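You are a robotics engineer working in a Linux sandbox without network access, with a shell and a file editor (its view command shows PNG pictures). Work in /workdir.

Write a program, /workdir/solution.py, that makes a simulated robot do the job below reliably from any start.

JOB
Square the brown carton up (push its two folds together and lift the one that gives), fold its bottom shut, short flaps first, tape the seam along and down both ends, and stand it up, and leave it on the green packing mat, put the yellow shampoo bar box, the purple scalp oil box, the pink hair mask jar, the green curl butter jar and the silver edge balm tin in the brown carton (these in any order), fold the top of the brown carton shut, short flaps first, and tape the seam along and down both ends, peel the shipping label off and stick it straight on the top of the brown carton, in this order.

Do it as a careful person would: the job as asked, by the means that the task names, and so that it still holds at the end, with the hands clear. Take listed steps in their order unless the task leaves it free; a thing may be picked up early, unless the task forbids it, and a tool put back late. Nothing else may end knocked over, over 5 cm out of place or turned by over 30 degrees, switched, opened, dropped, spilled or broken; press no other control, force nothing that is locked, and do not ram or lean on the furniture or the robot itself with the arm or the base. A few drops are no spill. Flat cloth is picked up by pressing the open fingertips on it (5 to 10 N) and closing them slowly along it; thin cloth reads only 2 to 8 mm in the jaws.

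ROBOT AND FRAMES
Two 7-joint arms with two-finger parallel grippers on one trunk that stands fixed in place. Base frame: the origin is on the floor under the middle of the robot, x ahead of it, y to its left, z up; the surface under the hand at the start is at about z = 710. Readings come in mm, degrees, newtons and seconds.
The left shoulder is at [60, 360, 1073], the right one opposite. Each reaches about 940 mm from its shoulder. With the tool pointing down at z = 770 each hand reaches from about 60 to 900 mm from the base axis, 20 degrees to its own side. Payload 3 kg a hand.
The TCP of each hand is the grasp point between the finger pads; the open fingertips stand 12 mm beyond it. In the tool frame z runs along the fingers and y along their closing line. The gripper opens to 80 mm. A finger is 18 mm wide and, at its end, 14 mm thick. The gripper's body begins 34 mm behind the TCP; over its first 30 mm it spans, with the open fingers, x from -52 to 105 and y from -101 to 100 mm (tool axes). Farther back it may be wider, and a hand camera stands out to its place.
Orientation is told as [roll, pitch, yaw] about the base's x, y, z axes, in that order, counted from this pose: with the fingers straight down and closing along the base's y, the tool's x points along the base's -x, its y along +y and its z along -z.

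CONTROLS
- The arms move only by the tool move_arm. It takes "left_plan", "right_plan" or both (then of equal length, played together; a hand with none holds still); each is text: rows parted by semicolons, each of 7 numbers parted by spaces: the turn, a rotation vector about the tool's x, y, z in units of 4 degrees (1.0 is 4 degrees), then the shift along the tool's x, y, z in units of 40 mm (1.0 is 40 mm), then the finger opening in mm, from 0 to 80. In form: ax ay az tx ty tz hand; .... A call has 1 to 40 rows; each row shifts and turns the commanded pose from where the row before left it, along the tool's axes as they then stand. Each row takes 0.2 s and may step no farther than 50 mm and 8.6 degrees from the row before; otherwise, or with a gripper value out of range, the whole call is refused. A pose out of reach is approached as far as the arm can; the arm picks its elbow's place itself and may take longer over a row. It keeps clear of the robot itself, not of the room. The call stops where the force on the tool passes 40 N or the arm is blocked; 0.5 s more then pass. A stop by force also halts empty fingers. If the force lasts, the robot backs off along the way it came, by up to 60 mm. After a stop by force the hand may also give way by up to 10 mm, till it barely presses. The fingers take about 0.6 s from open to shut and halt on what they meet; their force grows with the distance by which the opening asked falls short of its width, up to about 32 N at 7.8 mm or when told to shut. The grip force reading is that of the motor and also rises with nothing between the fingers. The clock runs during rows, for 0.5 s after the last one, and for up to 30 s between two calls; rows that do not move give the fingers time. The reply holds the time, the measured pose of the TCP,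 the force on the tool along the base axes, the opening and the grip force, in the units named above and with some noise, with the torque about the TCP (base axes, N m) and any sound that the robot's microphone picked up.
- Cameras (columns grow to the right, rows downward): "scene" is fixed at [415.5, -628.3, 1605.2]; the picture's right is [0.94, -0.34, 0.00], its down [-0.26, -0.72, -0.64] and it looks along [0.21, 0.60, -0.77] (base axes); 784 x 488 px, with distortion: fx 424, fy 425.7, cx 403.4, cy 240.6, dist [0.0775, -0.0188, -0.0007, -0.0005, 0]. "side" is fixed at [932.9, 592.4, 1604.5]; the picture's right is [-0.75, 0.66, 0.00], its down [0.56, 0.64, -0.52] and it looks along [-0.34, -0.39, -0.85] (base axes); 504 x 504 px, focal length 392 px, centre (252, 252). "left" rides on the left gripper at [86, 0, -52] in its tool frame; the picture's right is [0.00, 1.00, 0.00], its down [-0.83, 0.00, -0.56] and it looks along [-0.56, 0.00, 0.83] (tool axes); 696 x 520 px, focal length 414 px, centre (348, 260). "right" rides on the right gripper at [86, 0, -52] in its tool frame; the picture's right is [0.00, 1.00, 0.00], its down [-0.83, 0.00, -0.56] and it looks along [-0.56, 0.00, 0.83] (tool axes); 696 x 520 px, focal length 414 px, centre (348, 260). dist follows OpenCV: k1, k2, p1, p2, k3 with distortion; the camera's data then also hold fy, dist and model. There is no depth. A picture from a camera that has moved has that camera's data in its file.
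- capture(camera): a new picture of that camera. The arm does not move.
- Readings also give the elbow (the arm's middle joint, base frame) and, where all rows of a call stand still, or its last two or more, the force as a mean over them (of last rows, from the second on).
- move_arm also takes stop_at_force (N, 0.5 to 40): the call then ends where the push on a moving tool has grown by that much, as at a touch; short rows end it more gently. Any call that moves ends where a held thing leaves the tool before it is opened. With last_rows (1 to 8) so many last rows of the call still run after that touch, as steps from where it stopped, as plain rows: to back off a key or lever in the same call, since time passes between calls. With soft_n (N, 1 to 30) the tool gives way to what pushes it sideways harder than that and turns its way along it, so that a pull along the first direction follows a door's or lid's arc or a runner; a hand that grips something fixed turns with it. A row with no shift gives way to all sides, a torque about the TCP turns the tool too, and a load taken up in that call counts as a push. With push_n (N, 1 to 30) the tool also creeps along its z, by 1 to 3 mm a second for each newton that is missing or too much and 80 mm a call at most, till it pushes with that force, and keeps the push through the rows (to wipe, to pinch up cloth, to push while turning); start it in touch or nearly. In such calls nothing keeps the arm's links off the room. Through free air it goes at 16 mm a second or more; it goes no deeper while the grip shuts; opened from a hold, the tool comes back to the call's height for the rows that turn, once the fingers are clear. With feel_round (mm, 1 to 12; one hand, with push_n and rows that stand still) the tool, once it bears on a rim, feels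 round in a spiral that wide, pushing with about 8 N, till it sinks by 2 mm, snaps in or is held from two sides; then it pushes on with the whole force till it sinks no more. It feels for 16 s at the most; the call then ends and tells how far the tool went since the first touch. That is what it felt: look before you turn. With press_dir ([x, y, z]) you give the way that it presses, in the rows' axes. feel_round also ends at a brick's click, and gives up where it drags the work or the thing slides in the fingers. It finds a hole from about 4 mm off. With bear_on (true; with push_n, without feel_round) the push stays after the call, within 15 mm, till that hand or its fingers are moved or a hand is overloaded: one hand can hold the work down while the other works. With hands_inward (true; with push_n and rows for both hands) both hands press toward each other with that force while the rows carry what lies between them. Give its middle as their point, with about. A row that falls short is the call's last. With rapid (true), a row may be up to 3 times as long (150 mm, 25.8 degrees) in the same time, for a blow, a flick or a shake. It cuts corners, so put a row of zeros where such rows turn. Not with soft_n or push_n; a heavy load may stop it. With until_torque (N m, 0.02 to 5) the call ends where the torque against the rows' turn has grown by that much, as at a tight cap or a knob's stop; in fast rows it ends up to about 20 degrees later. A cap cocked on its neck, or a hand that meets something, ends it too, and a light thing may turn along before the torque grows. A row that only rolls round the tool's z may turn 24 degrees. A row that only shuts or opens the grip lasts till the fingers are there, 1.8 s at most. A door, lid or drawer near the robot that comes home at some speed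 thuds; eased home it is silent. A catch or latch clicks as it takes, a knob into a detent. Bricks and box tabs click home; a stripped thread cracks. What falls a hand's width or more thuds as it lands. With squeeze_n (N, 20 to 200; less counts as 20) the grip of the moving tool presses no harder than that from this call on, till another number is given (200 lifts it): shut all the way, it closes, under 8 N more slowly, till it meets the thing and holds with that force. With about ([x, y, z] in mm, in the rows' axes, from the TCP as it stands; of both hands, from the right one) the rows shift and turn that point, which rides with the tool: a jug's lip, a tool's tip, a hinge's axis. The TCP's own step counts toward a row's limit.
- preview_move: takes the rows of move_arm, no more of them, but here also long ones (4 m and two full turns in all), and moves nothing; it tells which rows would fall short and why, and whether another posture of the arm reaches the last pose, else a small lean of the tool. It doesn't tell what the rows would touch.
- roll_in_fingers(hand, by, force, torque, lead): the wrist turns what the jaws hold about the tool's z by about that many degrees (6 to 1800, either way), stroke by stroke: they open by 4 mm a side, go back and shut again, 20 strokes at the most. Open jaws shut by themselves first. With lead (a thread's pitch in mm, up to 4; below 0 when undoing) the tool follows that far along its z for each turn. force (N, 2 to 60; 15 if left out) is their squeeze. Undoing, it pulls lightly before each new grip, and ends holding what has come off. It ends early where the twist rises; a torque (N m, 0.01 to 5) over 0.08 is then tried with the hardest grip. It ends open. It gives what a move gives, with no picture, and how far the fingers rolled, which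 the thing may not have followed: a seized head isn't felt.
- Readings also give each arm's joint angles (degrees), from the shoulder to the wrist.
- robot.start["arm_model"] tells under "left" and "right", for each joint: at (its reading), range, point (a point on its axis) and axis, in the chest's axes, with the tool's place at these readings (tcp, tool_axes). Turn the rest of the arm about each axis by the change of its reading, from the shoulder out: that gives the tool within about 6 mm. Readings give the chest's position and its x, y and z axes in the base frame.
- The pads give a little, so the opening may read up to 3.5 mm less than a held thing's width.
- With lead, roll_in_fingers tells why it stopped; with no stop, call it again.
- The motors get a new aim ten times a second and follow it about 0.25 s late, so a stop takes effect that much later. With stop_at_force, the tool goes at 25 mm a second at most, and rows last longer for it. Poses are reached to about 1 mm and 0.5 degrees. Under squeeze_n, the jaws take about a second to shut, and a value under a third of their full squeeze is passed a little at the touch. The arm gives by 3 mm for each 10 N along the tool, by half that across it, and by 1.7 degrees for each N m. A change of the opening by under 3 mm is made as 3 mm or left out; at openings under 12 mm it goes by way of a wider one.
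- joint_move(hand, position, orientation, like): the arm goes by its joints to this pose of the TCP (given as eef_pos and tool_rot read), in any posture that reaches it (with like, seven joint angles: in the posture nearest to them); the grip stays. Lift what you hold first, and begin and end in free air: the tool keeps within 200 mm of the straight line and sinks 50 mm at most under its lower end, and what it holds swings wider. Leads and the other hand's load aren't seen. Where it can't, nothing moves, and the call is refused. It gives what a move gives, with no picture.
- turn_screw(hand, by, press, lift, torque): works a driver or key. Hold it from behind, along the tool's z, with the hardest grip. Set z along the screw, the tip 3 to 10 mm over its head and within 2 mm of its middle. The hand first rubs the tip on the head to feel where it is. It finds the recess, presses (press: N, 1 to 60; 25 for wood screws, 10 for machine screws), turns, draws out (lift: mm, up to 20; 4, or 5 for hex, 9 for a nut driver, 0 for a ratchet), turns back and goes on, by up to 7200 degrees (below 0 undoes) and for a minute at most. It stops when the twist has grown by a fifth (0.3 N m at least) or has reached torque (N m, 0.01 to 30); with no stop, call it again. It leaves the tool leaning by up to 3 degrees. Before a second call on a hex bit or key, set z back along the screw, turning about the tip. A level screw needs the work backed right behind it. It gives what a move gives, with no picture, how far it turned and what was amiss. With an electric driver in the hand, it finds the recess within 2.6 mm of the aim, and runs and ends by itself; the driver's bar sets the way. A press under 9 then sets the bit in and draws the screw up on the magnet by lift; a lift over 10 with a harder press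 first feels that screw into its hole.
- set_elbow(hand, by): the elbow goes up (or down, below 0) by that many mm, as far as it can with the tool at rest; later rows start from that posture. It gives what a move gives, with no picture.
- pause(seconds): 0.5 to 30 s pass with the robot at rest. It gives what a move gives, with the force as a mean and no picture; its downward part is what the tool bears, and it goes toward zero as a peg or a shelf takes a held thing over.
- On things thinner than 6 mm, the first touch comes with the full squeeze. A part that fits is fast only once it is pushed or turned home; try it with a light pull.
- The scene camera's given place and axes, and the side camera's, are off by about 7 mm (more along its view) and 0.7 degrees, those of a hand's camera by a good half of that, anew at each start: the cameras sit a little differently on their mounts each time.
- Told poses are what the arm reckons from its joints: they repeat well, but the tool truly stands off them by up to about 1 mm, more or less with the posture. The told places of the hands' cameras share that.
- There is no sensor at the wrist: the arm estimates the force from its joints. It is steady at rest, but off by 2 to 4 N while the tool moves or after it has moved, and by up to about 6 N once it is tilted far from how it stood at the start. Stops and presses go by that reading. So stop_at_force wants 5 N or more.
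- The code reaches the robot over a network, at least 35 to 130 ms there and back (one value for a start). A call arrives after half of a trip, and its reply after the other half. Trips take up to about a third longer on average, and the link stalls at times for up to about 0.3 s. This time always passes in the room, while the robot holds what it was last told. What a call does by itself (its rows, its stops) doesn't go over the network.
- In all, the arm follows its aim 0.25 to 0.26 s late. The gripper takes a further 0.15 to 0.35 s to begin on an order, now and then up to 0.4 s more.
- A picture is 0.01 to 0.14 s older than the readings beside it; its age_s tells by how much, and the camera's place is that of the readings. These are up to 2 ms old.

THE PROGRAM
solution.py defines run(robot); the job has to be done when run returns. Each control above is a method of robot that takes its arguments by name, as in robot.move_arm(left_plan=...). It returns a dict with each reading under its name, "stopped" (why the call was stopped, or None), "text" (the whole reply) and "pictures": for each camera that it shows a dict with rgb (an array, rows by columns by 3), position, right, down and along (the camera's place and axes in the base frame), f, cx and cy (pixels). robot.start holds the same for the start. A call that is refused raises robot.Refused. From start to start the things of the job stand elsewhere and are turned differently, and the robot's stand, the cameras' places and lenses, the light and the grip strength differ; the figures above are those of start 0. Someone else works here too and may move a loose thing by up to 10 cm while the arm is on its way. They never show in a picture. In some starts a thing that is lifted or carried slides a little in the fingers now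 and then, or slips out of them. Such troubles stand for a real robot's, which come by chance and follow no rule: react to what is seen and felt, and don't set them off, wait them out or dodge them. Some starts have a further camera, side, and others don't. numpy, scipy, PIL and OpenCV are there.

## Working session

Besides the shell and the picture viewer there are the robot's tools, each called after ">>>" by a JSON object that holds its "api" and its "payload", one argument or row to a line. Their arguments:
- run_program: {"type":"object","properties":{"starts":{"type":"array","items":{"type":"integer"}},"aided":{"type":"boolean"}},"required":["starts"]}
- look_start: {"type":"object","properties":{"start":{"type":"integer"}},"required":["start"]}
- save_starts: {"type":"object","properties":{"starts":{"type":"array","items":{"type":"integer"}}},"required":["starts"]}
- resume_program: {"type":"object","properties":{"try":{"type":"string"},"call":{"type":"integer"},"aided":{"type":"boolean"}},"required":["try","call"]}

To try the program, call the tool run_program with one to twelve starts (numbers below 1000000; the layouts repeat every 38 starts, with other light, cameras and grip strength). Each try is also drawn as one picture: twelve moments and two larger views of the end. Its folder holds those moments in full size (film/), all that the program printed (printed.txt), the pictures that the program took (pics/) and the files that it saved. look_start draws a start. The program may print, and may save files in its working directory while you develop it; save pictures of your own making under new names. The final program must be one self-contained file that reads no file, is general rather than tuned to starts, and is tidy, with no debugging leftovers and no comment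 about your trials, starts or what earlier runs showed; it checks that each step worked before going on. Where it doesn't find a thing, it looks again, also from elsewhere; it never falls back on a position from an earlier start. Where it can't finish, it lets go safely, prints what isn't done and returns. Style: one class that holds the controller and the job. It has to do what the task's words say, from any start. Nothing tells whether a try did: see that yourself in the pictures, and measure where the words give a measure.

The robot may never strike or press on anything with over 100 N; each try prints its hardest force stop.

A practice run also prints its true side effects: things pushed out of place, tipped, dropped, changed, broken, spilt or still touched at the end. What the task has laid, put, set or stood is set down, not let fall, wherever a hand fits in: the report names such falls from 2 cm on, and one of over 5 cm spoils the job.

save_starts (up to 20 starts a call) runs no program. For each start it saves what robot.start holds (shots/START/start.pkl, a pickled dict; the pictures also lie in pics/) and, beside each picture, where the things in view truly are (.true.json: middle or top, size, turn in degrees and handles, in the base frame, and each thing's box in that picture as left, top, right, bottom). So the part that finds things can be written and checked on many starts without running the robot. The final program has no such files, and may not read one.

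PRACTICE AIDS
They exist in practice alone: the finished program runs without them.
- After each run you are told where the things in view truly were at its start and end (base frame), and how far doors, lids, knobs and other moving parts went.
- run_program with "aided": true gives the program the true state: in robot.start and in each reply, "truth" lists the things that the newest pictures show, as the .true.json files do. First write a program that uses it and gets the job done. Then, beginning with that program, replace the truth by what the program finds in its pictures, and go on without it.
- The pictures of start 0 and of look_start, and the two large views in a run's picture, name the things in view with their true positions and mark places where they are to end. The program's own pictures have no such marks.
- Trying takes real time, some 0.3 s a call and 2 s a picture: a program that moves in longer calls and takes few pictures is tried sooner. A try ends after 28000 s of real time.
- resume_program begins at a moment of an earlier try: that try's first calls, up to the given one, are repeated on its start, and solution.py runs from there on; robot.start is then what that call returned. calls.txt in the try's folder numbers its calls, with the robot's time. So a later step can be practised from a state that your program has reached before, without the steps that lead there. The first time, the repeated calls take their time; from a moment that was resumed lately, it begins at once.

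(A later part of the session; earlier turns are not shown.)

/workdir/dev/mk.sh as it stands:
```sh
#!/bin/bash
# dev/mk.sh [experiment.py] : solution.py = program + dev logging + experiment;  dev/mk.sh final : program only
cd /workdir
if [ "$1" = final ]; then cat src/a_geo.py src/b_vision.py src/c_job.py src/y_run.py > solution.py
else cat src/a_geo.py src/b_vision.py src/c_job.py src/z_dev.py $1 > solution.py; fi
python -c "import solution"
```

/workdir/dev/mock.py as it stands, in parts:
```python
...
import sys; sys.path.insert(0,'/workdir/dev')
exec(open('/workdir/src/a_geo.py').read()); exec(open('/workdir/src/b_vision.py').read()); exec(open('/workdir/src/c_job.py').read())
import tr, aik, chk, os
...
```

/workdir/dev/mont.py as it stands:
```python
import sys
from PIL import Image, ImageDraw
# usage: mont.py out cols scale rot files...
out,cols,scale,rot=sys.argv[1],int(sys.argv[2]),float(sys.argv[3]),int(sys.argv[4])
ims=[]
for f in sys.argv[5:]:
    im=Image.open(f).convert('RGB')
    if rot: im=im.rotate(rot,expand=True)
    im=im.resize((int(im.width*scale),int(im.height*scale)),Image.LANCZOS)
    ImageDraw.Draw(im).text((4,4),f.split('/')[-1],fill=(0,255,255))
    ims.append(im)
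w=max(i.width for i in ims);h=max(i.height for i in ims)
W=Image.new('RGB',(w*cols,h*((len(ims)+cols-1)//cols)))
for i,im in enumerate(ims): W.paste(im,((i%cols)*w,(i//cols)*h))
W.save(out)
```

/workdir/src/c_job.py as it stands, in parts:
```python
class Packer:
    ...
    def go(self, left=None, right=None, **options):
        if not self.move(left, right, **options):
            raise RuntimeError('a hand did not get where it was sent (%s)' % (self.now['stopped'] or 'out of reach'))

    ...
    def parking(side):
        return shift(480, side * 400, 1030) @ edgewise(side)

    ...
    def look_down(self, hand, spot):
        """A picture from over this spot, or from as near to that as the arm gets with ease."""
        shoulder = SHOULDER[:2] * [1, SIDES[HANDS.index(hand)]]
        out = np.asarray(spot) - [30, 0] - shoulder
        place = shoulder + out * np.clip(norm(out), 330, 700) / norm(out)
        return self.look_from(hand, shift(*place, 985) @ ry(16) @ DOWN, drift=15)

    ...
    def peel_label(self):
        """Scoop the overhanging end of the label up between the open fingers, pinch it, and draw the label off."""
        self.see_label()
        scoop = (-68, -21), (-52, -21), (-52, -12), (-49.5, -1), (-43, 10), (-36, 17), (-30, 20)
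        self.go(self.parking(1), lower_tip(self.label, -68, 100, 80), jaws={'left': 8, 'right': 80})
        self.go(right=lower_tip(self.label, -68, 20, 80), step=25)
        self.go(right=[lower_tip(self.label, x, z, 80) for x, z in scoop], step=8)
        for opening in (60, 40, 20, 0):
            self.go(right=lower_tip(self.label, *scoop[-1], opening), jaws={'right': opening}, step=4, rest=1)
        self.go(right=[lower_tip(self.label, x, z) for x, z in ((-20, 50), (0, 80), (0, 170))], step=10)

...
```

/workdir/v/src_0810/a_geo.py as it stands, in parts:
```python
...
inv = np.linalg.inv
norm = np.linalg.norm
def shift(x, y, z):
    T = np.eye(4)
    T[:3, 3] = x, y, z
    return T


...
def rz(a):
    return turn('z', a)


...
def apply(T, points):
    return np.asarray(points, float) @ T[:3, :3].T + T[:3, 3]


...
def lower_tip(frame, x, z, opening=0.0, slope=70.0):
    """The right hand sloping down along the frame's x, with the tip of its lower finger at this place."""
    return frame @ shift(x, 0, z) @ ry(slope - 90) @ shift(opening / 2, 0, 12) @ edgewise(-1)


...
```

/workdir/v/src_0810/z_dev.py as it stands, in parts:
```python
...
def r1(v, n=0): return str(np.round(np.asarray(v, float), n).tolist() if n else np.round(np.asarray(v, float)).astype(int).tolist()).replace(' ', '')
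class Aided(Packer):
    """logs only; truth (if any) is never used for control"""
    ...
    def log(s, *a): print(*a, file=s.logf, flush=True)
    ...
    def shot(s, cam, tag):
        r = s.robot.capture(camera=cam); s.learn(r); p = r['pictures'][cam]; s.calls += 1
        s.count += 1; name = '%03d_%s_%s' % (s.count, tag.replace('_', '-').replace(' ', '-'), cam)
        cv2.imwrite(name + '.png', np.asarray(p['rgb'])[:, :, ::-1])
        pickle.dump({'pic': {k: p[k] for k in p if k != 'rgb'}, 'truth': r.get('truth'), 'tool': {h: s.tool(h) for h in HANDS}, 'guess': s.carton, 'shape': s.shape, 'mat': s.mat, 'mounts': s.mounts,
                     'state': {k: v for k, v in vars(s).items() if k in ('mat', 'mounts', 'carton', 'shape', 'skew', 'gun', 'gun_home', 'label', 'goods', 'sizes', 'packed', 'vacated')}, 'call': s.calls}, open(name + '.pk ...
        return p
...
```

>>> {"api": "run_program", "payload": {
  "starts": [147,148,132],
  "aided": true
}}

```text
start 147: the program ran to its end; ended at 47 s after 23 calls; force stops 0; side effects: none; picture: runs/086_start147/film.png
truly, at the start (base frame, mm): brown carton middle [477.0, 106.0, 714.0], turned -6.0 degrees; green packing mat top [610.0, 55.0, 712.0], turned -90.0 degrees; yellow shampoo bar box middle [570.0, 358.0, 725.0], turned -139.0 degrees; brown carton inside top [473.0, 62.0, 790.0], turned -6.0 degrees; purple scalp oil box middle [697.0, 382.0, 727.0], turned -116.0 degrees; pink hair mask jar middle [443.0, 322.0, 731.0], turned -14.0 degrees; green curl butter jar middle [605.0, 497.0, 731.0], turned 114.0 degrees; silver edge balm tin middle [510.0, 449.0, 724.0], turned 84.0 degrees; shipping label middle [491.0, -393.0, 785.0], turned -111.0 degrees; brown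 carton back bottom flap middle [618.0, 3.0, 723.0], turned to 0.0 degrees (shut 90.0, open 0.0); brown carton right bottom flap middle [648.0, 4.0, 716.0], turned to -0.0 degrees (shut 90.0, open 0.0); brown carton back wall middle [626.0, 92.0, 723.0], turned to 178.0 degrees (shut 90.0, open 0.0); carton leaflet middle [881.0, 84.0, 843.0], turned -89.0 degrees; brown carton right top flap middle [664.0, 174.0, 716.0], turned to -0.0 degrees (shut 90.0, open 0.0); brown carton back top flap middle [635.0, 180.0, 723.0], turned to 0.0 degrees (shut 90.0, open 0.0); brown carton left top flap middle [455.0, 194.0, 720.0], turned to 0.0 degrees (shut 90.0, open 0.0)
truly, at the end (base frame, mm): brown carton middle [477.0, 106.0, 714.0], turned -6.0 degrees; green packing mat top [610.0, 55.0, 712.0], turned -90.0 degrees; yellow shampoo bar box middle [570.0, 358.0, 725.0], turned -139.0 degrees; brown carton inside top [473.0, 62.0, 790.0], turned -6.0 degrees; purple scalp oil box middle [697.0, 382.0, 727.0], turned -116.0 degrees; pink hair mask jar middle [443.0, 322.0, 731.0], turned -14.0 degrees; green curl butter jar middle [605.0, 497.0, 731.0], turned 114.0 degrees; silver edge balm tin middle [510.0, 449.0, 724.0], turned 84.0 degrees; shipping label middle [491.0, -393.0, 785.0], turned -111.0 degrees; label feeder middle [515.0, -403.0, 747.0], turned -111.0 degrees; red tape gun middle [686.0, -238.0, 739.0], turned -1.0 degrees; brown carton left top flap middle [455.0, 194.0, 720.0], turned to 0.0 degrees (shut 90.0, open 0.0); brown carton front top flap middle [485.0, 195.0, 714.0], turned to 0.0 degrees (shut 90.0, open 0.0); brown carton front bottom flap middle [468.0, 18.0, 714.0], turned to 0.0 degrees (shut 90.0, open 0.0); brown carton back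 top flap middle [635.0, 180.0, 723.0], turned to 0.0 degrees (shut 90.0, open 0.0); brown carton left bottom flap middle [439.0, 25.0, 720.0], turned to 0.0 degrees (shut 90.0, open 0.0)
truly, parts that move: brown carton back bottom flap turns from 90 (shut) to 0 (open) degrees: 0 at the start, 0 to 0 on the way, 0 at the end; brown carton right bottom flap turns from 90 (shut) to 0 (open) degrees: -0 at the start, -0 to -0 on the way, -0 at the end; brown carton back wall turns from 90 (shut) to 0 (open) degrees: 178 at the start, 178 to 178 on the way, 178 at the end; brown carton right top flap turns from 90 (shut) to 0 (open) degrees: -0 at the start, -0 to -0 on the way, -0 at the end; brown carton back top flap turns from 90 (shut) to 0 (open) degrees: 0 at the start, 0 to 0 on the way, 0 at the end; brown carton left top flap turns from 90 (shut) to 0 (open) degrees: 0 at the start, 0 to 0 on the way, 0 at the end; brown carton front bottom flap turns from 90 (shut) to 0 (open) degrees: 0 at the start, 0 to 0 on the way, 0 at the end; brown carton front top flap turns from 90 (shut) to 0 (open) degrees: 0 at the start, 0 to 0 on the way, 0 at the end
-3:[0,4]t0>[0,0]t0 -2:[1,6]t0>[0,0]t0 -1:[1,6]t0>[0,0]t0 0:[1,7]t0>[0,0]t0 1:[1,8]t0>[0,0]t0 2:[1,8]t0>[0,0]t0 3:[1,8]t0>[0,0]t0 4:[2,9]t0>[0,0]t0 5:[2,9]t0>[0,0]t0

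start 148: the program ran to its end; ended at 48 s after 24 calls; force stops 0; side effects: none; picture: runs/086_start148/film.png
truly, at the start (base frame, mm): brown carton middle [643.0, 117.0, 714.0], turned -89.0 degrees; green packing mat top [610.0, 55.0, 712.0], turned -90.0 degrees; yellow shampoo bar box middle [551.0, 345.0, 725.0], turned -137.0 degrees; brown carton inside top [599.0, 116.0, 790.0], turned -89.0 degrees; purple scalp oil box middle [834.0, 362.0, 727.0], turned -17.0 degrees; pink hair mask jar middle [523.0, 436.0, 731.0], turned 158.0 degrees; green curl butter jar middle [678.0, 366.0, 731.0], turned 60.0 degrees; silver edge balm tin middle [391.0, 177.0, 724.0], turned -86.0 degrees; shipping label middle [476.0, -404.0, 785.0], turned -78.0 degrees; brown carton back bottom flap middle [557.0, -35.0, 723.0], turned to 0.0 degrees (shut 90.0, open 0.0); brown carton right bottom flap middle [561.0, -65.0, 716.0], turned to -0.0 degrees (shut 90.0, open 0.0); brown carton back wall middle [646.0, -33.0, 723.0], turned to 178.0 degrees (shut 90.0, open 0.0); brown carton left bottom flap middle [558.0, 145.0, 720.0], turned to 0.0 degrees (shut 90.0, open 0.0); red tape gun middle [582.0, -247.0, 739.0], turned -1.0 degrees; brown carton front bottom flap middle [554.0, 115.0, 714.0], turned to 0.0 degrees (shut 90.0, open 0.0); brown carton left wall middle [643.0, 147.0, 720.0], turned to 2.0 degrees (shut 90.0, open 0.0)
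truly, at the end (base frame, mm): brown carton middle [643.0, 117.0, 714.0], turned -89.0 degrees; green packing mat top [610.0, 55.0, 712.0], turned -90.0 degrees; yellow shampoo bar box middle [551.0, 345.0, 725.0], turned -137.0 degrees; brown carton inside top [599.0, 116.0, 790.0], turned -89.0 degrees; purple scalp oil box middle [834.0, 362.0, 727.0], turned -17.0 degrees; pink hair mask jar middle [523.0, 436.0, 731.0], turned 158.0 degrees; green curl butter jar middle [678.0, 366.0, 731.0], turned 60.0 degrees; silver edge balm tin middle [391.0, 177.0, 724.0], turned -86.0 degrees; shipping label middle [476.0, -404.0, 785.0], turned -78.0 degrees; label feeder middle [501.0, -399.0, 747.0], turned -78.0 degrees; red tape gun middle [582.0, -247.0, 739.0], turned -1.0 degrees; brown carton right bottom flap middle [561.0, -65.0, 716.0], turned to -0.0 degrees (shut 90.0, open 0.0); brown carton back bottom flap middle [557.0, -35.0, 723.0], turned to 0.0 degrees (shut 90.0, open 0.0); brown carton left bottom flap middle [558.0, 145.0, 720.0], turned to 0.0 degrees (shut 90.0, open 0.0); brown carton back wall middle [646.0, -33.0, 723.0], turned to 178.0 degrees (shut 90.0, open 0.0); brown carton left wall middle [643.0, 147.0, 720.0], turned to 2.0 degrees (shut 90.0, open 0.0)
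truly, parts that move: brown carton back bottom flap turns from 90 (shut) to 0 (open) degrees: 0 at the start, 0 to 0 on the way, 0 at the end; brown carton right bottom flap turns from 90 (shut) to 0 (open) degrees: -0 at the start, -0 to -0 on the way, -0 at the end; brown carton back wall turns from 90 (shut) to 0 (open) degrees: 178 at the start, 178 to 178 on the way, 178 at the end; brown carton left bottom flap turns from 90 (shut) to 0 (open) degrees: 0 at the start, 0 to 0 on the way, 0 at the end; brown carton front bottom flap turns from 90 (shut) to 0 (open) degrees: 0 at the start, 0 to 0 on the way, 0 at the end; brown carton left wall turns from 90 (shut) to 0 (open) degrees: 2 at the start, 2 to 2 on the way, 2 at the end; brown carton back top flap turns from 90 (shut) to 0 (open) degrees: 0 at the start, 0 to 0 on the way, 0 at the end; brown carton right wall turns from 90 (shut) to 0 (open) degrees: 2 at the start, 2 to 2 on the way, 2 at the end
-3:[0,3]t0>[0,0]t0 -2:[0,3]t0>[0,0]t0 -1:[0,5]t0>[0,0]t0 0:[1,6]t0>[0,0]t0 1:[1,7]t0>[0,0]t0 2:[1,7]t0>[0,0]t0 3:[1,8]t0>[0,0]t0 4:[1,8]t0>[0,0]t0 5:[1,8]t0>[0,0]t0

start 132: the program ran to its end; ended at 45 s after 23 calls; force stops 0; side effects: none; picture: runs/086_start132/film.png
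truly, at the start (base frame, mm): brown carton middle [674.0, 55.0, 714.0], turned 152.0 degrees; green packing mat top [660.0, 55.0, 712.0], turned -90.0 degrees; yellow shampoo bar box middle [584.0, 444.0, 725.0], turned -124.0 degrees; brown carton inside top [694.0, 95.0, 790.0], turned 152.0 degrees; purple scalp oil box middle [856.0, 411.0, 727.0], turned -179.0 degrees; pink hair mask jar middle [417.0, 226.0, 731.0], turned 50.0 degrees; green curl butter jar middle [657.0, 329.0, 731.0], turned -59.0 degrees; silver edge balm tin middle [750.0, 467.0, 724.0], turned 180.0 degrees; shipping label middle [735.0, -400.0, 785.0], turned -105.0 degrees; red tape gun middle [683.0, -225.0, 739.0], turned 1.0 degrees; brown carton left top flap middle [661.0, -34.0, 720.0], turned to 0.0 degrees (shut 90.0, open 0.0); brown carton right bottom flap middle [554.0, 214.0, 716.0], turned to -0.0 degrees (shut 90.0, open 0.0); brown carton back bottom flap middle [582.0, 204.0, 723.0], turned to 0.0 degrees (shut 90.0, open 0.0); brown carton front top flap middle [632.0, -23.0, 714.0], turned to 0.0 degrees (shut 90.0, open 0.0); brown carton left wall middle [700.0, 41.0, 720.0], turned to 2.0 degrees (shut 90.0, open 0.0); brown carton back top flap middle [499.0, 46.0, 723.0], turned to 0.0 degrees (shut 90.0, open 0.0)
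truly, at the end (base frame, mm): green packing mat top [660.0, 55.0, 712.0], turned -90.0 degrees; yellow shampoo bar box middle [584.0, 444.0, 725.0], turned -124.0 degrees; brown carton inside top [694.0, 95.0, 790.0], turned 152.0 degrees; purple scalp oil box middle [856.0, 411.0, 727.0], turned -179.0 degrees; pink hair mask jar middle [417.0, 226.0, 731.0], turned 50.0 degrees; green curl butter jar middle [657.0, 329.0, 731.0], turned -59.0 degrees; silver edge balm tin middle [750.0, 467.0, 724.0], turned 180.0 degrees; shipping label middle [735.0, -400.0, 785.0], turned -105.0 degrees; label feeder middle [760.0, -407.0, 747.0], turned -105.0 degrees; red tape gun middle [683.0, -225.0, 739.0], turned 1.0 degrees; brown carton left top flap middle [661.0, -34.0, 720.0], turned to 0.0 degrees (shut 90.0, open 0.0); brown carton right bottom flap middle [554.0, 214.0, 716.0], turned to -0.0 degrees (shut 90.0, open 0.0); brown carton back bottom flap middle [582.0, 204.0, 723.0], turned to 0.0 degrees (shut 90.0, open 0.0); brown carton front top flap middle [632.0, -23.0, 714.0], turned to 0.0 degrees (shut 90.0, open 0.0); brown carton back wall middle [541.0, 125.0, 723.0], turned to 178.0 degrees (shut 90.0, open 0.0); brown carton left wall middle [700.0, 41.0, 720.0], turned to 2.0 degrees (shut 90.0, open 0.0)
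truly, parts that move: brown carton left top flap turns from 90 (shut) to 0 (open) degrees: 0 at the start, 0 to 0 on the way, 0 at the end; brown carton right bottom flap turns from 90 (shut) to 0 (open) degrees: -0 at the start, -0 to -0 on the way, -0 at the end; brown carton back bottom flap turns from 90 (shut) to 0 (open) degrees: 0 at the start, 0 to 0 on the way, 0 at the end; brown carton front top flap turns from 90 (shut) to 0 (open) degrees: 0 at the start, 0 to 0 on the way, 0 at the end; brown carton left wall turns from 90 (shut) to 0 (open) degrees: 2 at the start, 2 to 2 on the way, 2 at the end; brown carton back top flap turns from 90 (shut) to 0 (open) degrees: 0 at the start, 0 to 0 on the way, 0 at the end; brown carton back wall turns from 90 (shut) to 0 (open) degrees: 178 at the start, 178 to 178 on the way, 178 at the end
-3:[1,4]t0>[0,0]t0 -2:[1,6]t0>[0,0]t0 -1:[1,6]t0>[0,0]t0 0:[1,7]t0>[0,0]t0 1:[1,7]t0>[0,0]t0 2:[2,8]t0>[0,0]t0 3:[2,8]t0>[0,0]t0 4:[2,8]t0>[0,0]t0 5:[2,9]t0>[0,0]t0
```

```bash
cd /workdir && cat > dev/z5.py <<'E'

def run(robot):
    b = Aided(robot)
    b.go(b.parking(1))
    t = b.known.get('shipping label')
    if t is None:
        b.look_down('right', (600, -400)); t = b.known['shipping label']
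    b.look_down('right', t['centre'][:2]); t = b.known['shipping label']
    L = shift(*t['centre']) @ rz(t['yaw'] + 90)
    b.go(right=lower_tip(L, -68, 100, 80), jaws={'right': 80})
    b.go(right=lower_tip(L, -68, 20, 80), step=25)
    def rel():
        t = b.known['shipping label']
        return r1(apply(inv(L), t['centre'])[::2]) + 't%d' % t['tilt']
    out = []
    scoop = [(-68, -21), (-52, -21), (-52, -12), (-49.5, -1), (-43, 10), (-36, 17), (-30, 20)]
    done = False
    for n in (5, 6, 7):
      for dx in (0, -1, -2, -3, 1, 2, 3, -0.5, -1.5, 0.5):
        way = scoop[:n]
        b.go(right=[lower_tip(L, x + dx, z, 80) for x, z in way], step=8)
        a = rel()
        b.go(right=[lower_tip(L, x + dx - 2, z, 80) for x, z in way[-2::-1]], step=8)
        out.append('%d/%g:%s' % (n, dx, a))
        if norm(apply(inv(L), b.known['shipping label']['centre'])) > 5: done = True; out.append('>' + rel()); b.shot('right', 'x'); break
      if done: break
    print(' '.join(out))
E
dev/mk.sh dev/z5.py
```

```text
(no output)
```

>>> {"api": "run_program", "payload": {
  "starts": [147,132],
  "aided": true
}}

```text
start 147: the program ran to its end; ended at 134 s after 52 calls; force stops 0; side effects: none; picture: runs/087_start147/film.png
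truly, at the start (base frame, mm): brown carton middle [477.0, 106.0, 714.0], turned -6.0 degrees; green packing mat top [610.0, 55.0, 712.0], turned -90.0 degrees; yellow shampoo bar box middle [570.0, 358.0, 725.0], turned -139.0 degrees; brown carton inside top [473.0, 62.0, 790.0], turned -6.0 degrees; purple scalp oil box middle [697.0, 382.0, 727.0], turned -116.0 degrees; pink hair mask jar middle [443.0, 322.0, 731.0], turned -14.0 degrees; green curl butter jar middle [605.0, 497.0, 731.0], turned 114.0 degrees; silver edge balm tin middle [510.0, 449.0, 724.0], turned 84.0 degrees; shipping label middle [491.0, -393.0, 785.0], turned -111.0 degrees; brown carton back bottom flap middle [618.0, 3.0, 723.0], turned to 0.0 degrees (shut 90.0, open 0.0); brown carton right bottom flap middle [648.0, 4.0, 716.0], turned to -0.0 degrees (shut 90.0, open 0.0); brown carton back wall middle [626.0, 92.0, 723.0], turned to 178.0 degrees (shut 90.0, open 0.0); carton leaflet middle [881.0, 84.0, 843.0], turned -89.0 degrees; brown carton right top flap middle [664.0, 174.0, 716.0], turned to -0.0 degrees (shut 90.0, open 0.0); brown carton back top flap middle [635.0, 180.0, 723.0], turned to 0.0 degrees (shut 90.0, open 0.0); brown carton left top flap middle [455.0, 194.0, 720.0], turned to 0.0 degrees (shut 90.0, open 0.0)
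truly, at the end (base frame, mm): brown carton middle [477.0, 106.0, 714.0], turned -6.0 degrees; green packing mat top [610.0, 55.0, 712.0], turned -90.0 degrees; yellow shampoo bar box middle [570.0, 358.0, 725.0], turned -139.0 degrees; brown carton inside top [473.0, 62.0, 790.0], turned -6.0 degrees; purple scalp oil box middle [697.0, 382.0, 727.0], turned -116.0 degrees; pink hair mask jar middle [443.0, 322.0, 731.0], turned -14.0 degrees; green curl butter jar middle [605.0, 497.0, 731.0], turned 114.0 degrees; silver edge balm tin middle [510.0, 449.0, 724.0], turned 84.0 degrees; shipping label middle [504.0, -397.0, 786.0], turned -111.0 degrees; label feeder middle [515.0, -403.0, 747.0], turned -111.0 degrees; red tape gun middle [686.0, -238.0, 739.0], turned -1.0 degrees; brown carton left top flap middle [455.0, 194.0, 720.0], turned to 0.0 degrees (shut 90.0, open 0.0); brown carton front top flap middle [485.0, 195.0, 714.0], turned to 0.0 degrees (shut 90.0, open 0.0); brown carton front bottom flap middle [468.0, 18.0, 714.0], turned to 0.0 degrees (shut 90.0, open 0.0); brown carton back top flap middle [635.0, 180.0, 723.0], turned to 0.0 degrees (shut 90.0, open 0.0); brown carton left bottom flap middle [439.0, 25.0, 720.0], turned to 0.0 degrees (shut 90.0, open 0.0)
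truly, parts that move: brown carton back bottom flap turns from 90 (shut) to 0 (open) degrees: 0 at the start, 0 to 0 on the way, 0 at the end; brown carton right bottom flap turns from 90 (shut) to 0 (open) degrees: -0 at the start, -0 to -0 on the way, -0 at the end; brown carton back wall turns from 90 (shut) to 0 (open) degrees: 178 at the start, 178 to 178 on the way, 178 at the end; brown carton right top flap turns from 90 (shut) to 0 (open) degrees: -0 at the start, -0 to -0 on the way, -0 at the end; brown carton back top flap turns from 90 (shut) to 0 (open) degrees: 0 at the start, 0 to 0 on the way, 0 at the end; brown carton left top flap turns from 90 (shut) to 0 (open) degrees: 0 at the start, 0 to 0 on the way, 0 at the end; brown carton front bottom flap turns from 90 (shut) to 0 (open) degrees: 0 at the start, 0 to 0 on the way, 0 at the end; brown carton front top flap turns from 90 (shut) to 0 (open) degrees: 0 at the start, 0 to 0 on the way, 0 at the end
5/0:[4,13]t0 5/-1:[2,14]t15 5/-2:[2,13]t12 5/-3:[2,14]t23 5/1:[3,14]t16 5/2:[3,15]t16 5/3:[3,15]t16 5/-0.5:[3,14]t15 5/-1.5:[3,14]t15 5/0.5:[3,14]t15 6/0:[5,18]t22 6/-1:[5,18]t22 6/-2:[4,18]t21 6/-3:[4,18]t20 6/1:[5,19]t23 6/2:[5,20]t23 6/3:[5,19]t23 6/-0.5:[5,19]t22 6/-1.5:[5,18]t21 6/0.5:[5,19]t22 7/0:[10,17]t0 7/-1:[10,17]t0 7/-2:[15,18]t18 >[14,1]t2

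start 132: the program ran to its end; ended at 48 s after 22 calls; force stops 0; side effects: pk label is still touched; picture: runs/087_start132/film.png
truly, at the start (base frame, mm): brown carton middle [674.0, 55.0, 714.0], turned 152.0 degrees; green packing mat top [660.0, 55.0, 712.0], turned -90.0 degrees; yellow shampoo bar box middle [584.0, 444.0, 725.0], turned -124.0 degrees; brown carton inside top [694.0, 95.0, 790.0], turned 152.0 degrees; purple scalp oil box middle [856.0, 411.0, 727.0], turned -179.0 degrees; pink hair mask jar middle [417.0, 226.0, 731.0], turned 50.0 degrees; green curl butter jar middle [657.0, 329.0, 731.0], turned -59.0 degrees; silver edge balm tin middle [750.0, 467.0, 724.0], turned 180.0 degrees; shipping label middle [735.0, -400.0, 785.0], turned -105.0 degrees; red tape gun middle [683.0, -225.0, 739.0], turned 1.0 degrees; brown carton left top flap middle [661.0, -34.0, 720.0], turned to 0.0 degrees (shut 90.0, open 0.0); brown carton right bottom flap middle [554.0, 214.0, 716.0], turned to -0.0 degrees (shut 90.0, open 0.0); brown carton back bottom flap middle [582.0, 204.0, 723.0], turned to 0.0 degrees (shut 90.0, open 0.0); brown carton front top flap middle [632.0, -23.0, 714.0], turned to 0.0 degrees (shut 90.0, open 0.0); brown carton left wall middle [700.0, 41.0, 720.0], turned to 2.0 degrees (shut 90.0, open 0.0); brown carton back top flap middle [499.0, 46.0, 723.0], turned to 0.0 degrees (shut 90.0, open 0.0)
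truly, at the end (base frame, mm): green packing mat top [660.0, 55.0, 712.0], turned -90.0 degrees; yellow shampoo bar box middle [584.0, 444.0, 725.0], turned -124.0 degrees; brown carton inside top [694.0, 95.0, 790.0], turned 152.0 degrees; purple scalp oil box middle [856.0, 411.0, 727.0], turned -179.0 degrees; pink hair mask jar middle [417.0, 226.0, 731.0], turned 50.0 degrees; green curl butter jar middle [657.0, 329.0, 731.0], turned -59.0 degrees; silver edge balm tin middle [750.0, 467.0, 724.0], turned 180.0 degrees; shipping label middle [711.0, -393.0, 781.0], turned -105.0 degrees; label feeder middle [760.0, -407.0, 747.0], turned -105.0 degrees; red tape gun middle [683.0, -225.0, 739.0], turned 1.0 degrees; brown carton left top flap middle [661.0, -34.0, 720.0], turned to 0.0 degrees (shut 90.0, open 0.0); brown carton right bottom flap middle [554.0, 214.0, 716.0], turned to -0.0 degrees (shut 90.0, open 0.0); brown carton back bottom flap middle [582.0, 204.0, 723.0], turned to 0.0 degrees (shut 90.0, open 0.0); brown carton front top flap middle [632.0, -23.0, 714.0], turned to 0.0 degrees (shut 90.0, open 0.0); brown carton back wall middle [541.0, 125.0, 723.0], turned to 178.0 degrees (shut 90.0, open 0.0); brown carton left wall middle [700.0, 41.0, 720.0], turned to 2.0 degrees (shut 90.0, open 0.0)
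truly, parts that move: brown carton left top flap turns from 90 (shut) to 0 (open) degrees: 0 at the start, 0 to 0 on the way, 0 at the end; brown carton right bottom flap turns from 90 (shut) to 0 (open) degrees: -0 at the start, -0 to -0 on the way, -0 at the end; brown carton back bottom flap turns from 90 (shut) to 0 (open) degrees: 0 at the start, 0 to 0 on the way, 0 at the end; brown carton front top flap turns from 90 (shut) to 0 (open) degrees: 0 at the start, 0 to 0 on the way, 0 at the end; brown carton left wall turns from 90 (shut) to 0 (open) degrees: 2 at the start, 2 to 2 on the way, 2 at the end; brown carton back top flap turns from 90 (shut) to 0 (open) degrees: 0 at the start, 0 to 0 on the way, 0 at the end; brown carton back wall turns from 90 (shut) to 0 (open) degrees: 178 at the start, 178 to 178 on the way, 178 at the end
5/0:[4,13]t0 5/-1:[4,12]t0 5/-2:[3,11]t0 5/-3:[3,11]t0 5/1:[4,13]t0 5/2:[5,13]t0 5/3:[5,13]t0 5/-0.5:[1,13]t22 >[-25,-4]t17
```

```bash
cd /workdir && python dev/mont.py v/m.png 2 0.9 0 runs/087_start132/*_x_right.png runs/087_start147/*_x_right.png; grep -v "^LOOK" runs/087_start132/log.txt | tail -4 | sed 's/.*| //' | cut -c1-200
```

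```text
[728,-398,821] F[0,0,0] M-0.08 o80.0 LAB[740,-402,798] y-105 t0 
[702,-391,790] F[-1,0,-1] M-0.12 o80.0 lw=2 
[724,-397,822] F[0,-1,0] M0.11 o80.0 LAB[736,-400,798] y-105 t22 
[697,-390,790] F[1,-1,2] M0.12 o80.0 lw=2 LAB[711,-393,781] y-105 t17 
```

View /workdir/v/m.png

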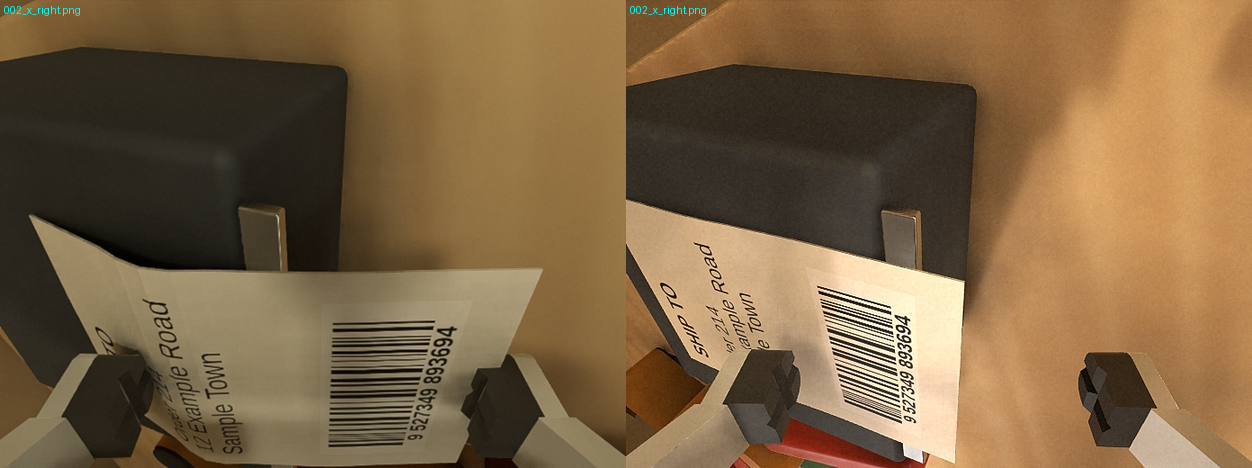

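```bash
cd /workdir && python - <<'E'
s=open('src/c_job.py').read()
old="scoop = (-68, -21), (-52, -21), (-52, -12), (-49.5, -1), (-43, 10), (-36, 17), (-30, 20)"
new="""# The edge of the label has to meet the lower pad above its groove, in which it would stick.
        scoop = (-68, -21), (-50, -21), (-50, -12), (-47.5, -1), (-41, 10), (-35, 17), (-30, 20)"""
assert old in s
open('src/c_job.py','w').write(s.replace(old,new))
E
awk '$1>=100 && $1<=112' runs/084_start148/log.txt | cut -c1-330; grep -A1 "short" runs/084_start148/log.txt | cut -c150-420 | head; echo; grep -B1 -A1 "passed its limit" runs/084_start137/log.txt | cut -c1-260; echo; python dev/tp.py 084 2>&1 | grep -i "147\|131" | cut -c1-220
```

```text
 104 #53 step_back:821      [570,295,1030] F[-1,-2,0] M-0.19 o80.1 | [570,-175,1031] F[1,-2,1] M0.07 o79.4 C[520,173,838] y-110 t90 lw=85 
 110 #56 pinch_longs:1084   [681,168,1019] F[-2,0,0] M-0.13 o49.9 | [505,97,1021] F[-1,0,1] M-0.06 o49.5 C[520,173,838] y-110 t90 lw=85 rw=85 right hand out of reach, approached as far as the arm can: row 7 (row 7: the arm would meet the other arm; short by 20.0 mm and 2.0 degrees)
 112 #57 draw_clear:784     [681,168,1019] F[-2,0,0] M-0.15 o49.9 | [505,97,1021] F[-1,0,1] M-0.08 o49.5 C[520,173,838] y-110 t90 lw=85 rw=85 
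and out of reach, approached as far as the arm can: row 7 (row 7: the arm would meet the other arm; short by 20.0 mm and 2.0 degrees)




w=92 
w=92 
89 
rw=89 
=89 

 669 #359 tape_seam:1230     [541,80,846] F[1,2,5] M0.01 o45.2 | [709,-151,929] F[-1,-1,-3] M0.3 o22.1 C[631,3,764] y179 t90 btf=75 ftf=75 rbf=90 rtf=89 rw=87 G[747,-134,929] t0 
 670 #360 bear_down:736      [541,80,833] F[0,2,6] M-0.13 o40.3 | [709,-151,929] F[2,-2,-3] M0.6 o22.1 C[631,3,764] y179 t90 btf=88 ftf=88 rbf=90 rtf=90 rw=87 G[747,-134,929] t0 stopped in row 4 (left hand): the force on the tool passed its limit at 40 N (the 
      q [54,25,-28,134,-47,2,78] [24,26,-6,110,-6,28,24]

131 ok  b [621,-56] -0.5 skew 2 -> [2,-1] 2 | - - - - - - - - rrr- r rrr - rrrr - - rr - - S - -  | -4 -4 -4 -4 -4 -4 -5
131 BAD t [612,-57] -0.2 skew -2 -> [0,0] 0 | -  | 
131 ok  t [612,-58] -0.2 skew -2 -> [3,2] -0 | - - - - - - - - rrr- r rrr - rrrrr - - rr rS - S  | -3 -3 -3 -3 -3 -4 -6
147 ok  b [626,-20] -1.0 skew 1 -> [2,-1] 2 | - - - - - - - - rr- r rrr - rrr - rr r - - - S - -  | -4 -4 -4 -4 -4 -1 0
147 BAD t [612,-25] 0.7 skew -2 -> [0,2] -2 | - - - - - - - - r- r - rrr - rrrrr - - rrrS - - - S - -  | -3 -3 -3 -3 -3 -2 0
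147 ok  t [613,-22] -0.8 skew -2 -> [0,-1] 0 | - - - - - - - - rrS- r - - rrr - rrr - - rrrS - - - S - -  | -4 -4 -3 -3 -3 -2 -2
```

```bash
cd /workdir && ls runs/084_start147/*seam-is*.png | tr '\n' ' '; python dev/mont.py v/m.png 4 0.5 0 $(ls runs/084_start147/*seam-is*.png | tail -4); grep " dab:\|tape_seam" runs/084_start147/log.txt | awk '$1>735 && $1<775' | sed 's/\[[0-9,-]*\] F\[[0-9,-]*\] M[0-9.-]* o[0-9.]* | //; s/C\[.*G\[[0-9,-]*\]//' | cut -c1-130
```

```text
runs/084_start147/028_seam-is-taped_right.png runs/084_start147/029_seam-is-taped_right.png runs/084_start147/072_seam-is-taped_right.png runs/084_start147/073_seam-is-taped_right.png runs/084_start147/078_seam-is-taped_right.png runs/084_start147/079_seam-is-taped_right.png  738 #382 tape_seam:1248     [623,-23,1014] F[0,4,16] M-0.65 o21.9  t91 heard: rip, rip, rip
 744 #383 tape_seam:1249     [623,-23,1014] F[0,3,16] M-0.22 o21.9  t91 
 751 #384 tape_seam:1250     [441,-26,995] F[-1,2,4] M-0.59 o22.1  t90 heard: rip, rip, rip, rip, rip
 753 #385 tape_seam:1251     [441,-27,994] F[-2,2,7] M-0.56 o22.1  t89 
 760 #387 tape_seam:1253     [315,-27,881] F[-2,3,-1] M0.17 o21.9  t89 
 764 #388 tape_seam:1254     [329,-28,848] F[-8,3,0] M0.66 o24.0  t90 heard: rip, rip, snap, rip
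 767 #389 tape_seam:1257     [387,-26,922] F[-2,3,-2] M0.08 o23.8  t89 
 768 #390 tape_seam:1257     [398,-27,930] F[-2,3,-2] M0.19 o23.8  t89 
 769 #391 tape_seam:1257     [409,-27,936] F[-2,4,-1] M0.03 o23.5  t88 
 770 #392 tape_seam:1257     [420,-26,942] F[-4,3,-2] M0.4 o23.5  t88 heard: snap
 772 #393 tape_seam:1263     [388,-26,962] F[-2,2,-2] M0.16 o23.2  t88 
```

View /workdir/v/m.png

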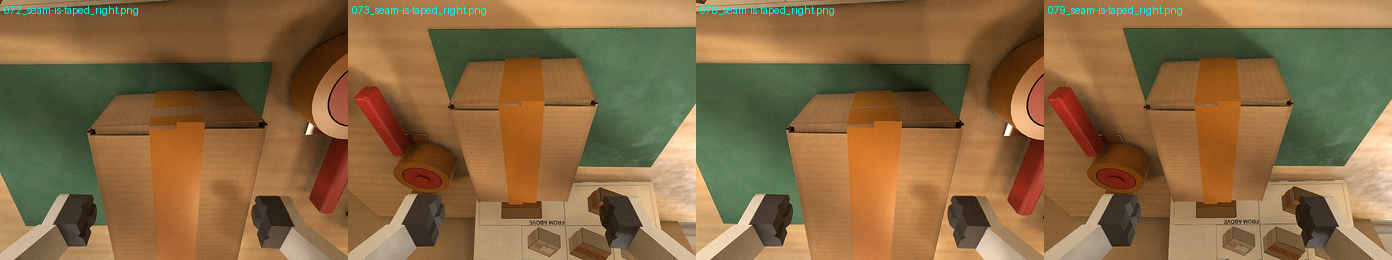

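```bash
cd /workdir && python - <<'E'
from PIL import Image
import glob
fs=['runs/084_start147/028_seam-is-taped_right.png','runs/084_start147/072_seam-is-taped_right.png','runs/084_start147/078_seam-is-taped_right.png']
W=Image.new('RGB',(3*450,330))
for i,f in enumerate(fs): W.paste(Image.open(f).crop((270,160,420,270)).resize((450,330),Image.LANCZOS),(i*450,0))
W.save('v/m.png')
E
grep " dab:\|tape_seam" runs/084_start147/log.txt | awk '$1>690 && $1<738' | sed 's/\[[0-9,-]*\] F\[[0-9,-]*\] M[0-9.-]* o[0-9.]* | //; s/C\[.*G\[[0-9,-]*\]//' | cut -c1-110
```

```text
 698 #354 tape_seam:1227     [650,-252,931] F[0,2,-4] M0.36 o21.9  t2 
 699 #355 tape_seam:1230     [650,-252,931] F[-2,2,-3] M0.1 o21.9  t2 
 700 #356 tape_seam:1230     [650,-252,931] F[-2,2,-3] M0.1 o21.9  t2 
 702 #357 tape_seam:1230     [650,-252,931] F[-2,2,-3] M0.1 o21.9  t2 
 703 #358 tape_seam:1230     [650,-252,931] F[-2,2,-3] M0.09 o21.9  t2 
 705 #359 tape_seam:1230     [650,-252,931] F[-2,2,-3] M0.09 o21.9  t2 
 706 #360 tape_seam:1230     [650,-252,931] F[-2,2,-3] M0.09 o21.9  t2 
 714 #363 tape_seam:1234     [782,-21,956] F[-2,2,-2] M-0.05 o21.9  t92 
 716 #364 dab:1214           [772,-21,950] F[-2,3,-2] M-0.14 o21.9  t92 
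 717 #365 dab:1215           [756,-22,950] F[2,2,-1] M-0.68 o22.4  t92 
 718 #366 dab:1216           [772,-22,950] F[-3,4,-1] M-0.17 o21.9  t92 
 718 #367 dab:1214           [772,-22,954] F[-3,3,-2] M-0.17 o21.9  t92 
 719 #368 dab:1215           [752,-23,954] F[1,4,-1] M-0.76 o22.7  t91 
 720 #369 dab:1216           [772,-22,954] F[-2,3,-1] M-0.02 o21.9  t91 
 721 #370 dab:1214           [772,-22,966] F[-3,2,-1] M-0.15 o21.9  t91 
 722 #371 dab:1215           [756,-23,965] F[2,3,-1] M-0.78 o22.4  t91 
 723 #372 dab:1216           [772,-22,966] F[-1,2,-2] M-0.2 o21.9  t91 
 724 #373 dab:1214           [772,-22,970] F[-2,2,-2] M-0.01 o21.9  t91 
 724 #374 dab:1215           [751,-22,970] F[2,3,-1] M-0.74 o22.7  t91 
 725 #375 dab:1216           [772,-22,970] F[-2,2,0] M0.04 o21.9  t91 
 726 #376 dab:1214           [772,-21,983] F[-2,3,-1] M-0.23 o21.9  t91 
 727 #377 dab:1215           [755,-22,984] F[2,3,-1] M-0.87 o22.4  t91 heard: rip
 728 #378 dab:1216           [772,-21,983] F[-2,3,-1] M-0.13 o21.9  t91 
 730 #379 tape_seam:1240     [744,-21,1023] F[-2,2,0] M-0.26 o21.9  t91 
 732 #380 tape_seam:1243     [742,-21,1012] F[0,3,12] M-0.07 o21.9  t91 heard: rip
 734 #381 tape_seam:1243     [742,-21,1012] F[0,2,10] M-0.05 o21.9  t91 
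```

View /workdir/v/m.png

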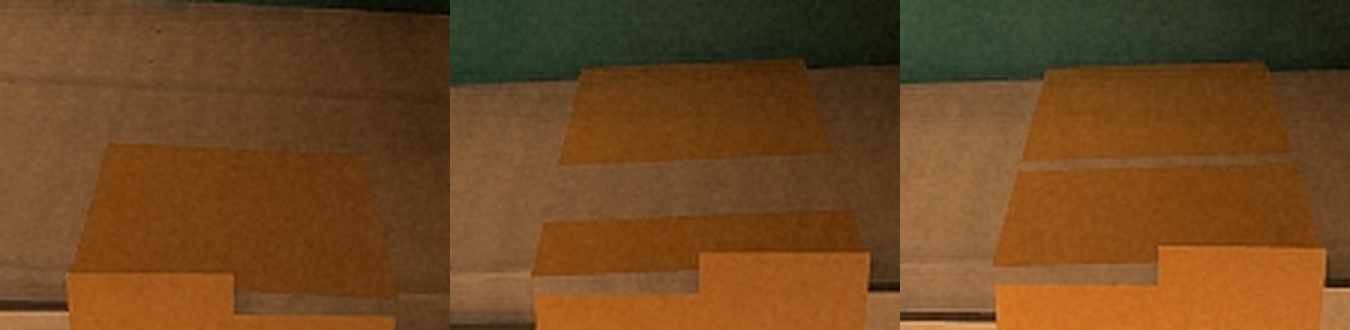

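```bash
cd /workdir && python - <<'E'
import glob,re
for f in sorted(glob.glob('runs/08[24]_*/log.txt')):
    L=open(f).read().split('\n'); out=[]; cur=None
    k=0
    for l in L:
        if ' dab:' in l:
            if cur is None: cur=[]; k=0
            k+=1
            if k%3==2:
                F=re.findall(r'F\[([-0-9]+),',l)[1]; M=re.findall(r'M([-0-9.]+)',l)[1]
                cur.append('%s/%.1f'%(int(F)-f0,abs(float(M))))
            elif k%3==1: f0=int(re.findall(r'F\[([-0-9]+),',l)[1])
            if 'rip' in l: cur[-1]+='r'
        elif cur is not None: out.append(' '.join(cur)); cur=None
    print(f[5:17],' | '.join(out))
E
```

```text
082_start131 6/1.0r 6/0.9r 6/0.8r
082_start132 7/0.7r 5/0.7r 7/0.7r | 5/0.7r 2/0.8r 6/0.8r | 5/0.7r 5/0.8r 4/0.6r
082_start133 4/0.8r 4/0.7r 6/0.7r | 5/0.6r 4/1.0r 5/0.8r
082_start134 6/1.1r 6/1.0r 6/0.7r | 5/0.9r 5/0.8r 6/0.7r
082_start136 6/1.1r 5/1.0r 6/0.9r | 6/0.9r 7/0.9r 7/1.0r
082_start137 4/0.6r 6/0.6r 4/0.6r
082_start138 5/0.8r 5/0.7r 7/0.6r | -1/0.3 0/0.1 1/0.2 1/0.0 2/0.2 0/0.3 | 7/0.9r 6/0.8r 6/1.1r
082_start139 8/1.0r 6/1.2r 8/0.9r | 4/1.0r 6/1.1r 6/1.1r
082_start140 5/0.9r 6/0.9r 7/0.9r
082_start142 7/1.2r 6/1.3r 7/1.2r
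082_start143 6/1.0r 7/0.9r 7/0.9r | 4/0.8r 6/0.8r 6/0.9r
082_start145 8/1.0r 8/1.1r 9/1.2r | 7/1.2r 8/1.0r 8/1.1r
084_start131 7/1.1r 6/1.0r 7/0.9r | 6/1.0r 7/0.9r 7/1.0r
084_start132 7/0.7r 4/0.7r 4/0.9r | 5/0.6r 7/0.7r 4/0.8r
084_start134 6/1.0r 6/0.8r 6/0.9r | 5/0.6r 6/0.8r 4/0.8r
084_start137 5/0.7r 6/0.7r 3/0.6r | 6/0.5r 5/0.5r 4/0.6r
084_start140 5/0.9r 6/0.9r 4/0.8r | 5/1.0r 6/1.0r 6/0.9r
084_start142 8/1.2r 8/1.2r 8/1.2r | 7/1.2r 8/1.2r 8/1.1r
084_start146 7/1.2r 7/1.1r 9/1.1r | 8/1.1r 7/1.2r 9/1.1r
084_start147 5/0.9 3/0.8r 5/0.9 4/0.7 2/0.7 4/0.8r | 4/0.7 4/0.8 5/0.8 4/0.7 4/0.9r | 4/0.8r 4/0.7 4/0.8r 5/0.6 3/0.7
084_start148 6/0.7r 6/0.8r 6/0.9r | 5/0.8r 6/1.0r 9/0.9r
084_start149 5/0.7r 5/0.6r 3/0.7r | 3/0.7r 6/0.7r 5/0.7r
084_start150 6/0.7r 4/0.5r 6/0.7r | 4/0.6r 5/0.6r 6/0.6r
084_start151 3/0.7r 4/0.7r 4/0.8r | 6/0.5r 5/0.7r 4/0.7r
```

```bash
cd /workdir && awk '$1>=98 && $1<=132 || $1=="q" || $1=="LOOK"' runs/084_start148/log.txt | sed -n 4,24p | cut -c1-170; grep -l "meet the other" runs/0[78]*/log.txt; grep -h "meet the other" runs/0[78]*/log.txt | cut -c1-120;  grep -h "out of reach" runs/08[24]*/log.txt | grep -v TROUBLE | awk '{print $3}' | sort | uniq -c
```

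```text
  99 #52 step_back:821      [568,296,1029] F[0,-2,0] M-0.09 o80.1 | [570,-175,1031] F[2,0,1] M0.3 o79.4 C[524,62,838] y-90 t90 lw=86 rw=86 
 104 #53 step_back:821      [570,295,1030] F[-1,-2,0] M-0.19 o80.1 | [570,-175,1031] F[1,-2,1] M0.07 o79.4 C[520,173,838] y-110 t90 lw=85 
LOOK 16 ('bottom', 0, 0) [591,142] 70.2 skew 7 off [-9,82] -20 C[520,173,838] y-110 t90 lw=85
 110 #56 pinch_longs:1084   [681,168,1019] F[-2,0,0] M-0.13 o49.9 | [505,97,1021] F[-1,0,1] M-0.06 o49.5 C[520,173,838] y-110 t90 lw=85 rw=85 right hand out of reach, app
      q [141,-45,-108,96,-45,73,-66] [48,18,-2,103,1,59,-26]
 112 #57 draw_clear:784     [681,168,1019] F[-2,0,0] M-0.15 o49.9 | [505,97,1021] F[-1,0,1] M-0.08 o49.5 C[520,173,838] y-110 t90 lw=85 rw=85 
 113 #58 draw_clear:793     [681,168,1019] F[-2,0,0] M-0.14 o80.1 | [504,97,1021] F[-1,0,3] M-0.09 o79.4 C[520,173,838] y-110 t90 lw=85 rw=85 
 114 #59 draw_clear:794     [682,168,1049] F[-1,0,-1] M-0.14 o80.1 | [504,96,1051] F[-1,0,1] M-0.05 o79.4 C[520,173,838] y-110 t90 lw=85 rw=85 
 116 #60 step_back:821      [562,378,1030] F[-1,-3,1] M-0.11 o80.1 | [561,-94,1030] F[0,0,1] M-0.04 o79.4 C[520,173,838] y-110 t90 lw=85 rw=85 
 117 #61 step_back:821      [560,378,1029] F[-1,-2,1] M-0.18 o80.1 | [561,-94,1030] F[-1,-1,2] M-0.05 o79.4 C[520,173,838] y-110 t90 lw=85 rw=85 
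LOOK 18 ('bottom', 0, 0) [590,142] 70.5 skew 8 off [0,0] 0 C[520,173,838] y-110 t90 lw=85 rw=85
 121 #64 pinch_longs:1084   [682,168,1019] F[-2,-2,0] M-0.21 o49.9 | [499,116,1019] F[0,-2,2] M-0.17 o49.5 C[520,173,838] y-110 t90 lw=85 rw=85 
 123 #65 pinch_longs:1085   [681,168,952] F[-2,-1,0] M-0.14 o49.9 | [499,116,952] F[-2,0,1] M-0.32 o49.5 C[520,173,838] y-110 t90 lw=85 rw=85 
 125 #66 pinch_longs:1086   [681,168,951] F[-4,2,-1] M-0.16 o3.3 | [499,116,951] F[1,-1,0] M-0.29 o3.1 C[520,173,838] y-110 t90 lw=85 rw=85 
 128 #67 swivel:1093        [677,114,951] F[-1,0,0] M-0.04 o3.3 | [523,6,951] F[1,1,3] M-0.05 o3.1 C[523,66,838] y-90 t90 lw=85 rw=85 
 130 #68 let_go_of_longs:1098 [677,115,951] F[0,-1,-1] M-0.16 o44.2 | [522,6,951] F[0,-1,1] M0.17 o43.6 C[523,66,838] y-90 t90 lw=84 rw=84 
 131 #69 let_go_of_longs:1099 [677,115,1021] F[-1,0,0] M-0.11 o44.2 | [522,5,1021] F[-1,0,0] M0.22 o43.6 C[523,66,838] y-90 t90 lw=84 rw=84 
LOOK 20 ('bottom', 0, 0) [600,58] 90.5 skew 4 off [0,-2] 0 C[523,66,838] y-90 t90 lw=84 rw=84
LOOK 22 ('bottom', 90, 0) [583,61] 90.0 skew 2 off [-17,2] -0 C[508,63,838] y-89 t90 lbf=88 lw=89 rbf=90 rw=89
LOOK 24 ('bottom', 90, 0) [617,-26] 1.7 skew 2 off [-2,0] 1 C[616,-103,838] y1 t90 lbf=88 lw=88 rbf=90
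LOOK 26 ('bottom', 90, 52) [617,-25] 1.7 skew 2 off [0,1] 0 C[615,-102,838] y2 t90 bbf=51 fbf=51 lbf=89 lw=88 rbf=90
runs/073_start12/log.txt
runs/073_start21/log.txt
runs/084_start148/log.txt
 721 #355 fold_longs:1120    [594,-39,826] F[-1,0,2] M-0.01 o80.0 | [636,-93,831] F[1,0,12] M0.04 o79.8 C[596,-143,764] 
 737 #366 fold_longs:1120    [578,-31,819] F[0,1,2] M0.0 o79.8 | [623,-83,831] F[-1,0,13] M-0.17 o80.0 C[599,-141,764] y
 753 #377 fold_longs:1120    [578,-31,817] F[-1,2,4] M0.07 o80.0 | [623,-83,831] F[-2,0,13] M0.07 o79.8 C[599,-141,764] 
 810 #410 fold_longs:1120    [593,-63,816] F[2,2,4] M0.3 o79.9 | [638,-119,831] F[0,-1,5] M0.01 o79.4 C[608,-169,764] y-
 825 #421 fold_longs:1120    [588,-59,816] F[1,1,4] M0.31 o79.9 | [637,-109,831] F[-1,0,10] M-0.1 o79.6 C[610,-167,764] 
 840 #432 fold_longs:1120    [589,-57,816] F[2,-1,4] M0.3 o79.9 | [638,-107,831] F[-2,-1,8] M-0.01 o79.6 C[611,-165,764]
 110 #56 pinch_longs:1084   [681,168,1019] F[-2,0,0] M-0.13 o49.9 | [505,97,1021] F[-1,0,1] M-0.06 o49.5 C[520,173,838] 
      1 let_go_of_longs:1096
      1 pinch_longs:1082
      2 pinch_longs:1084
```

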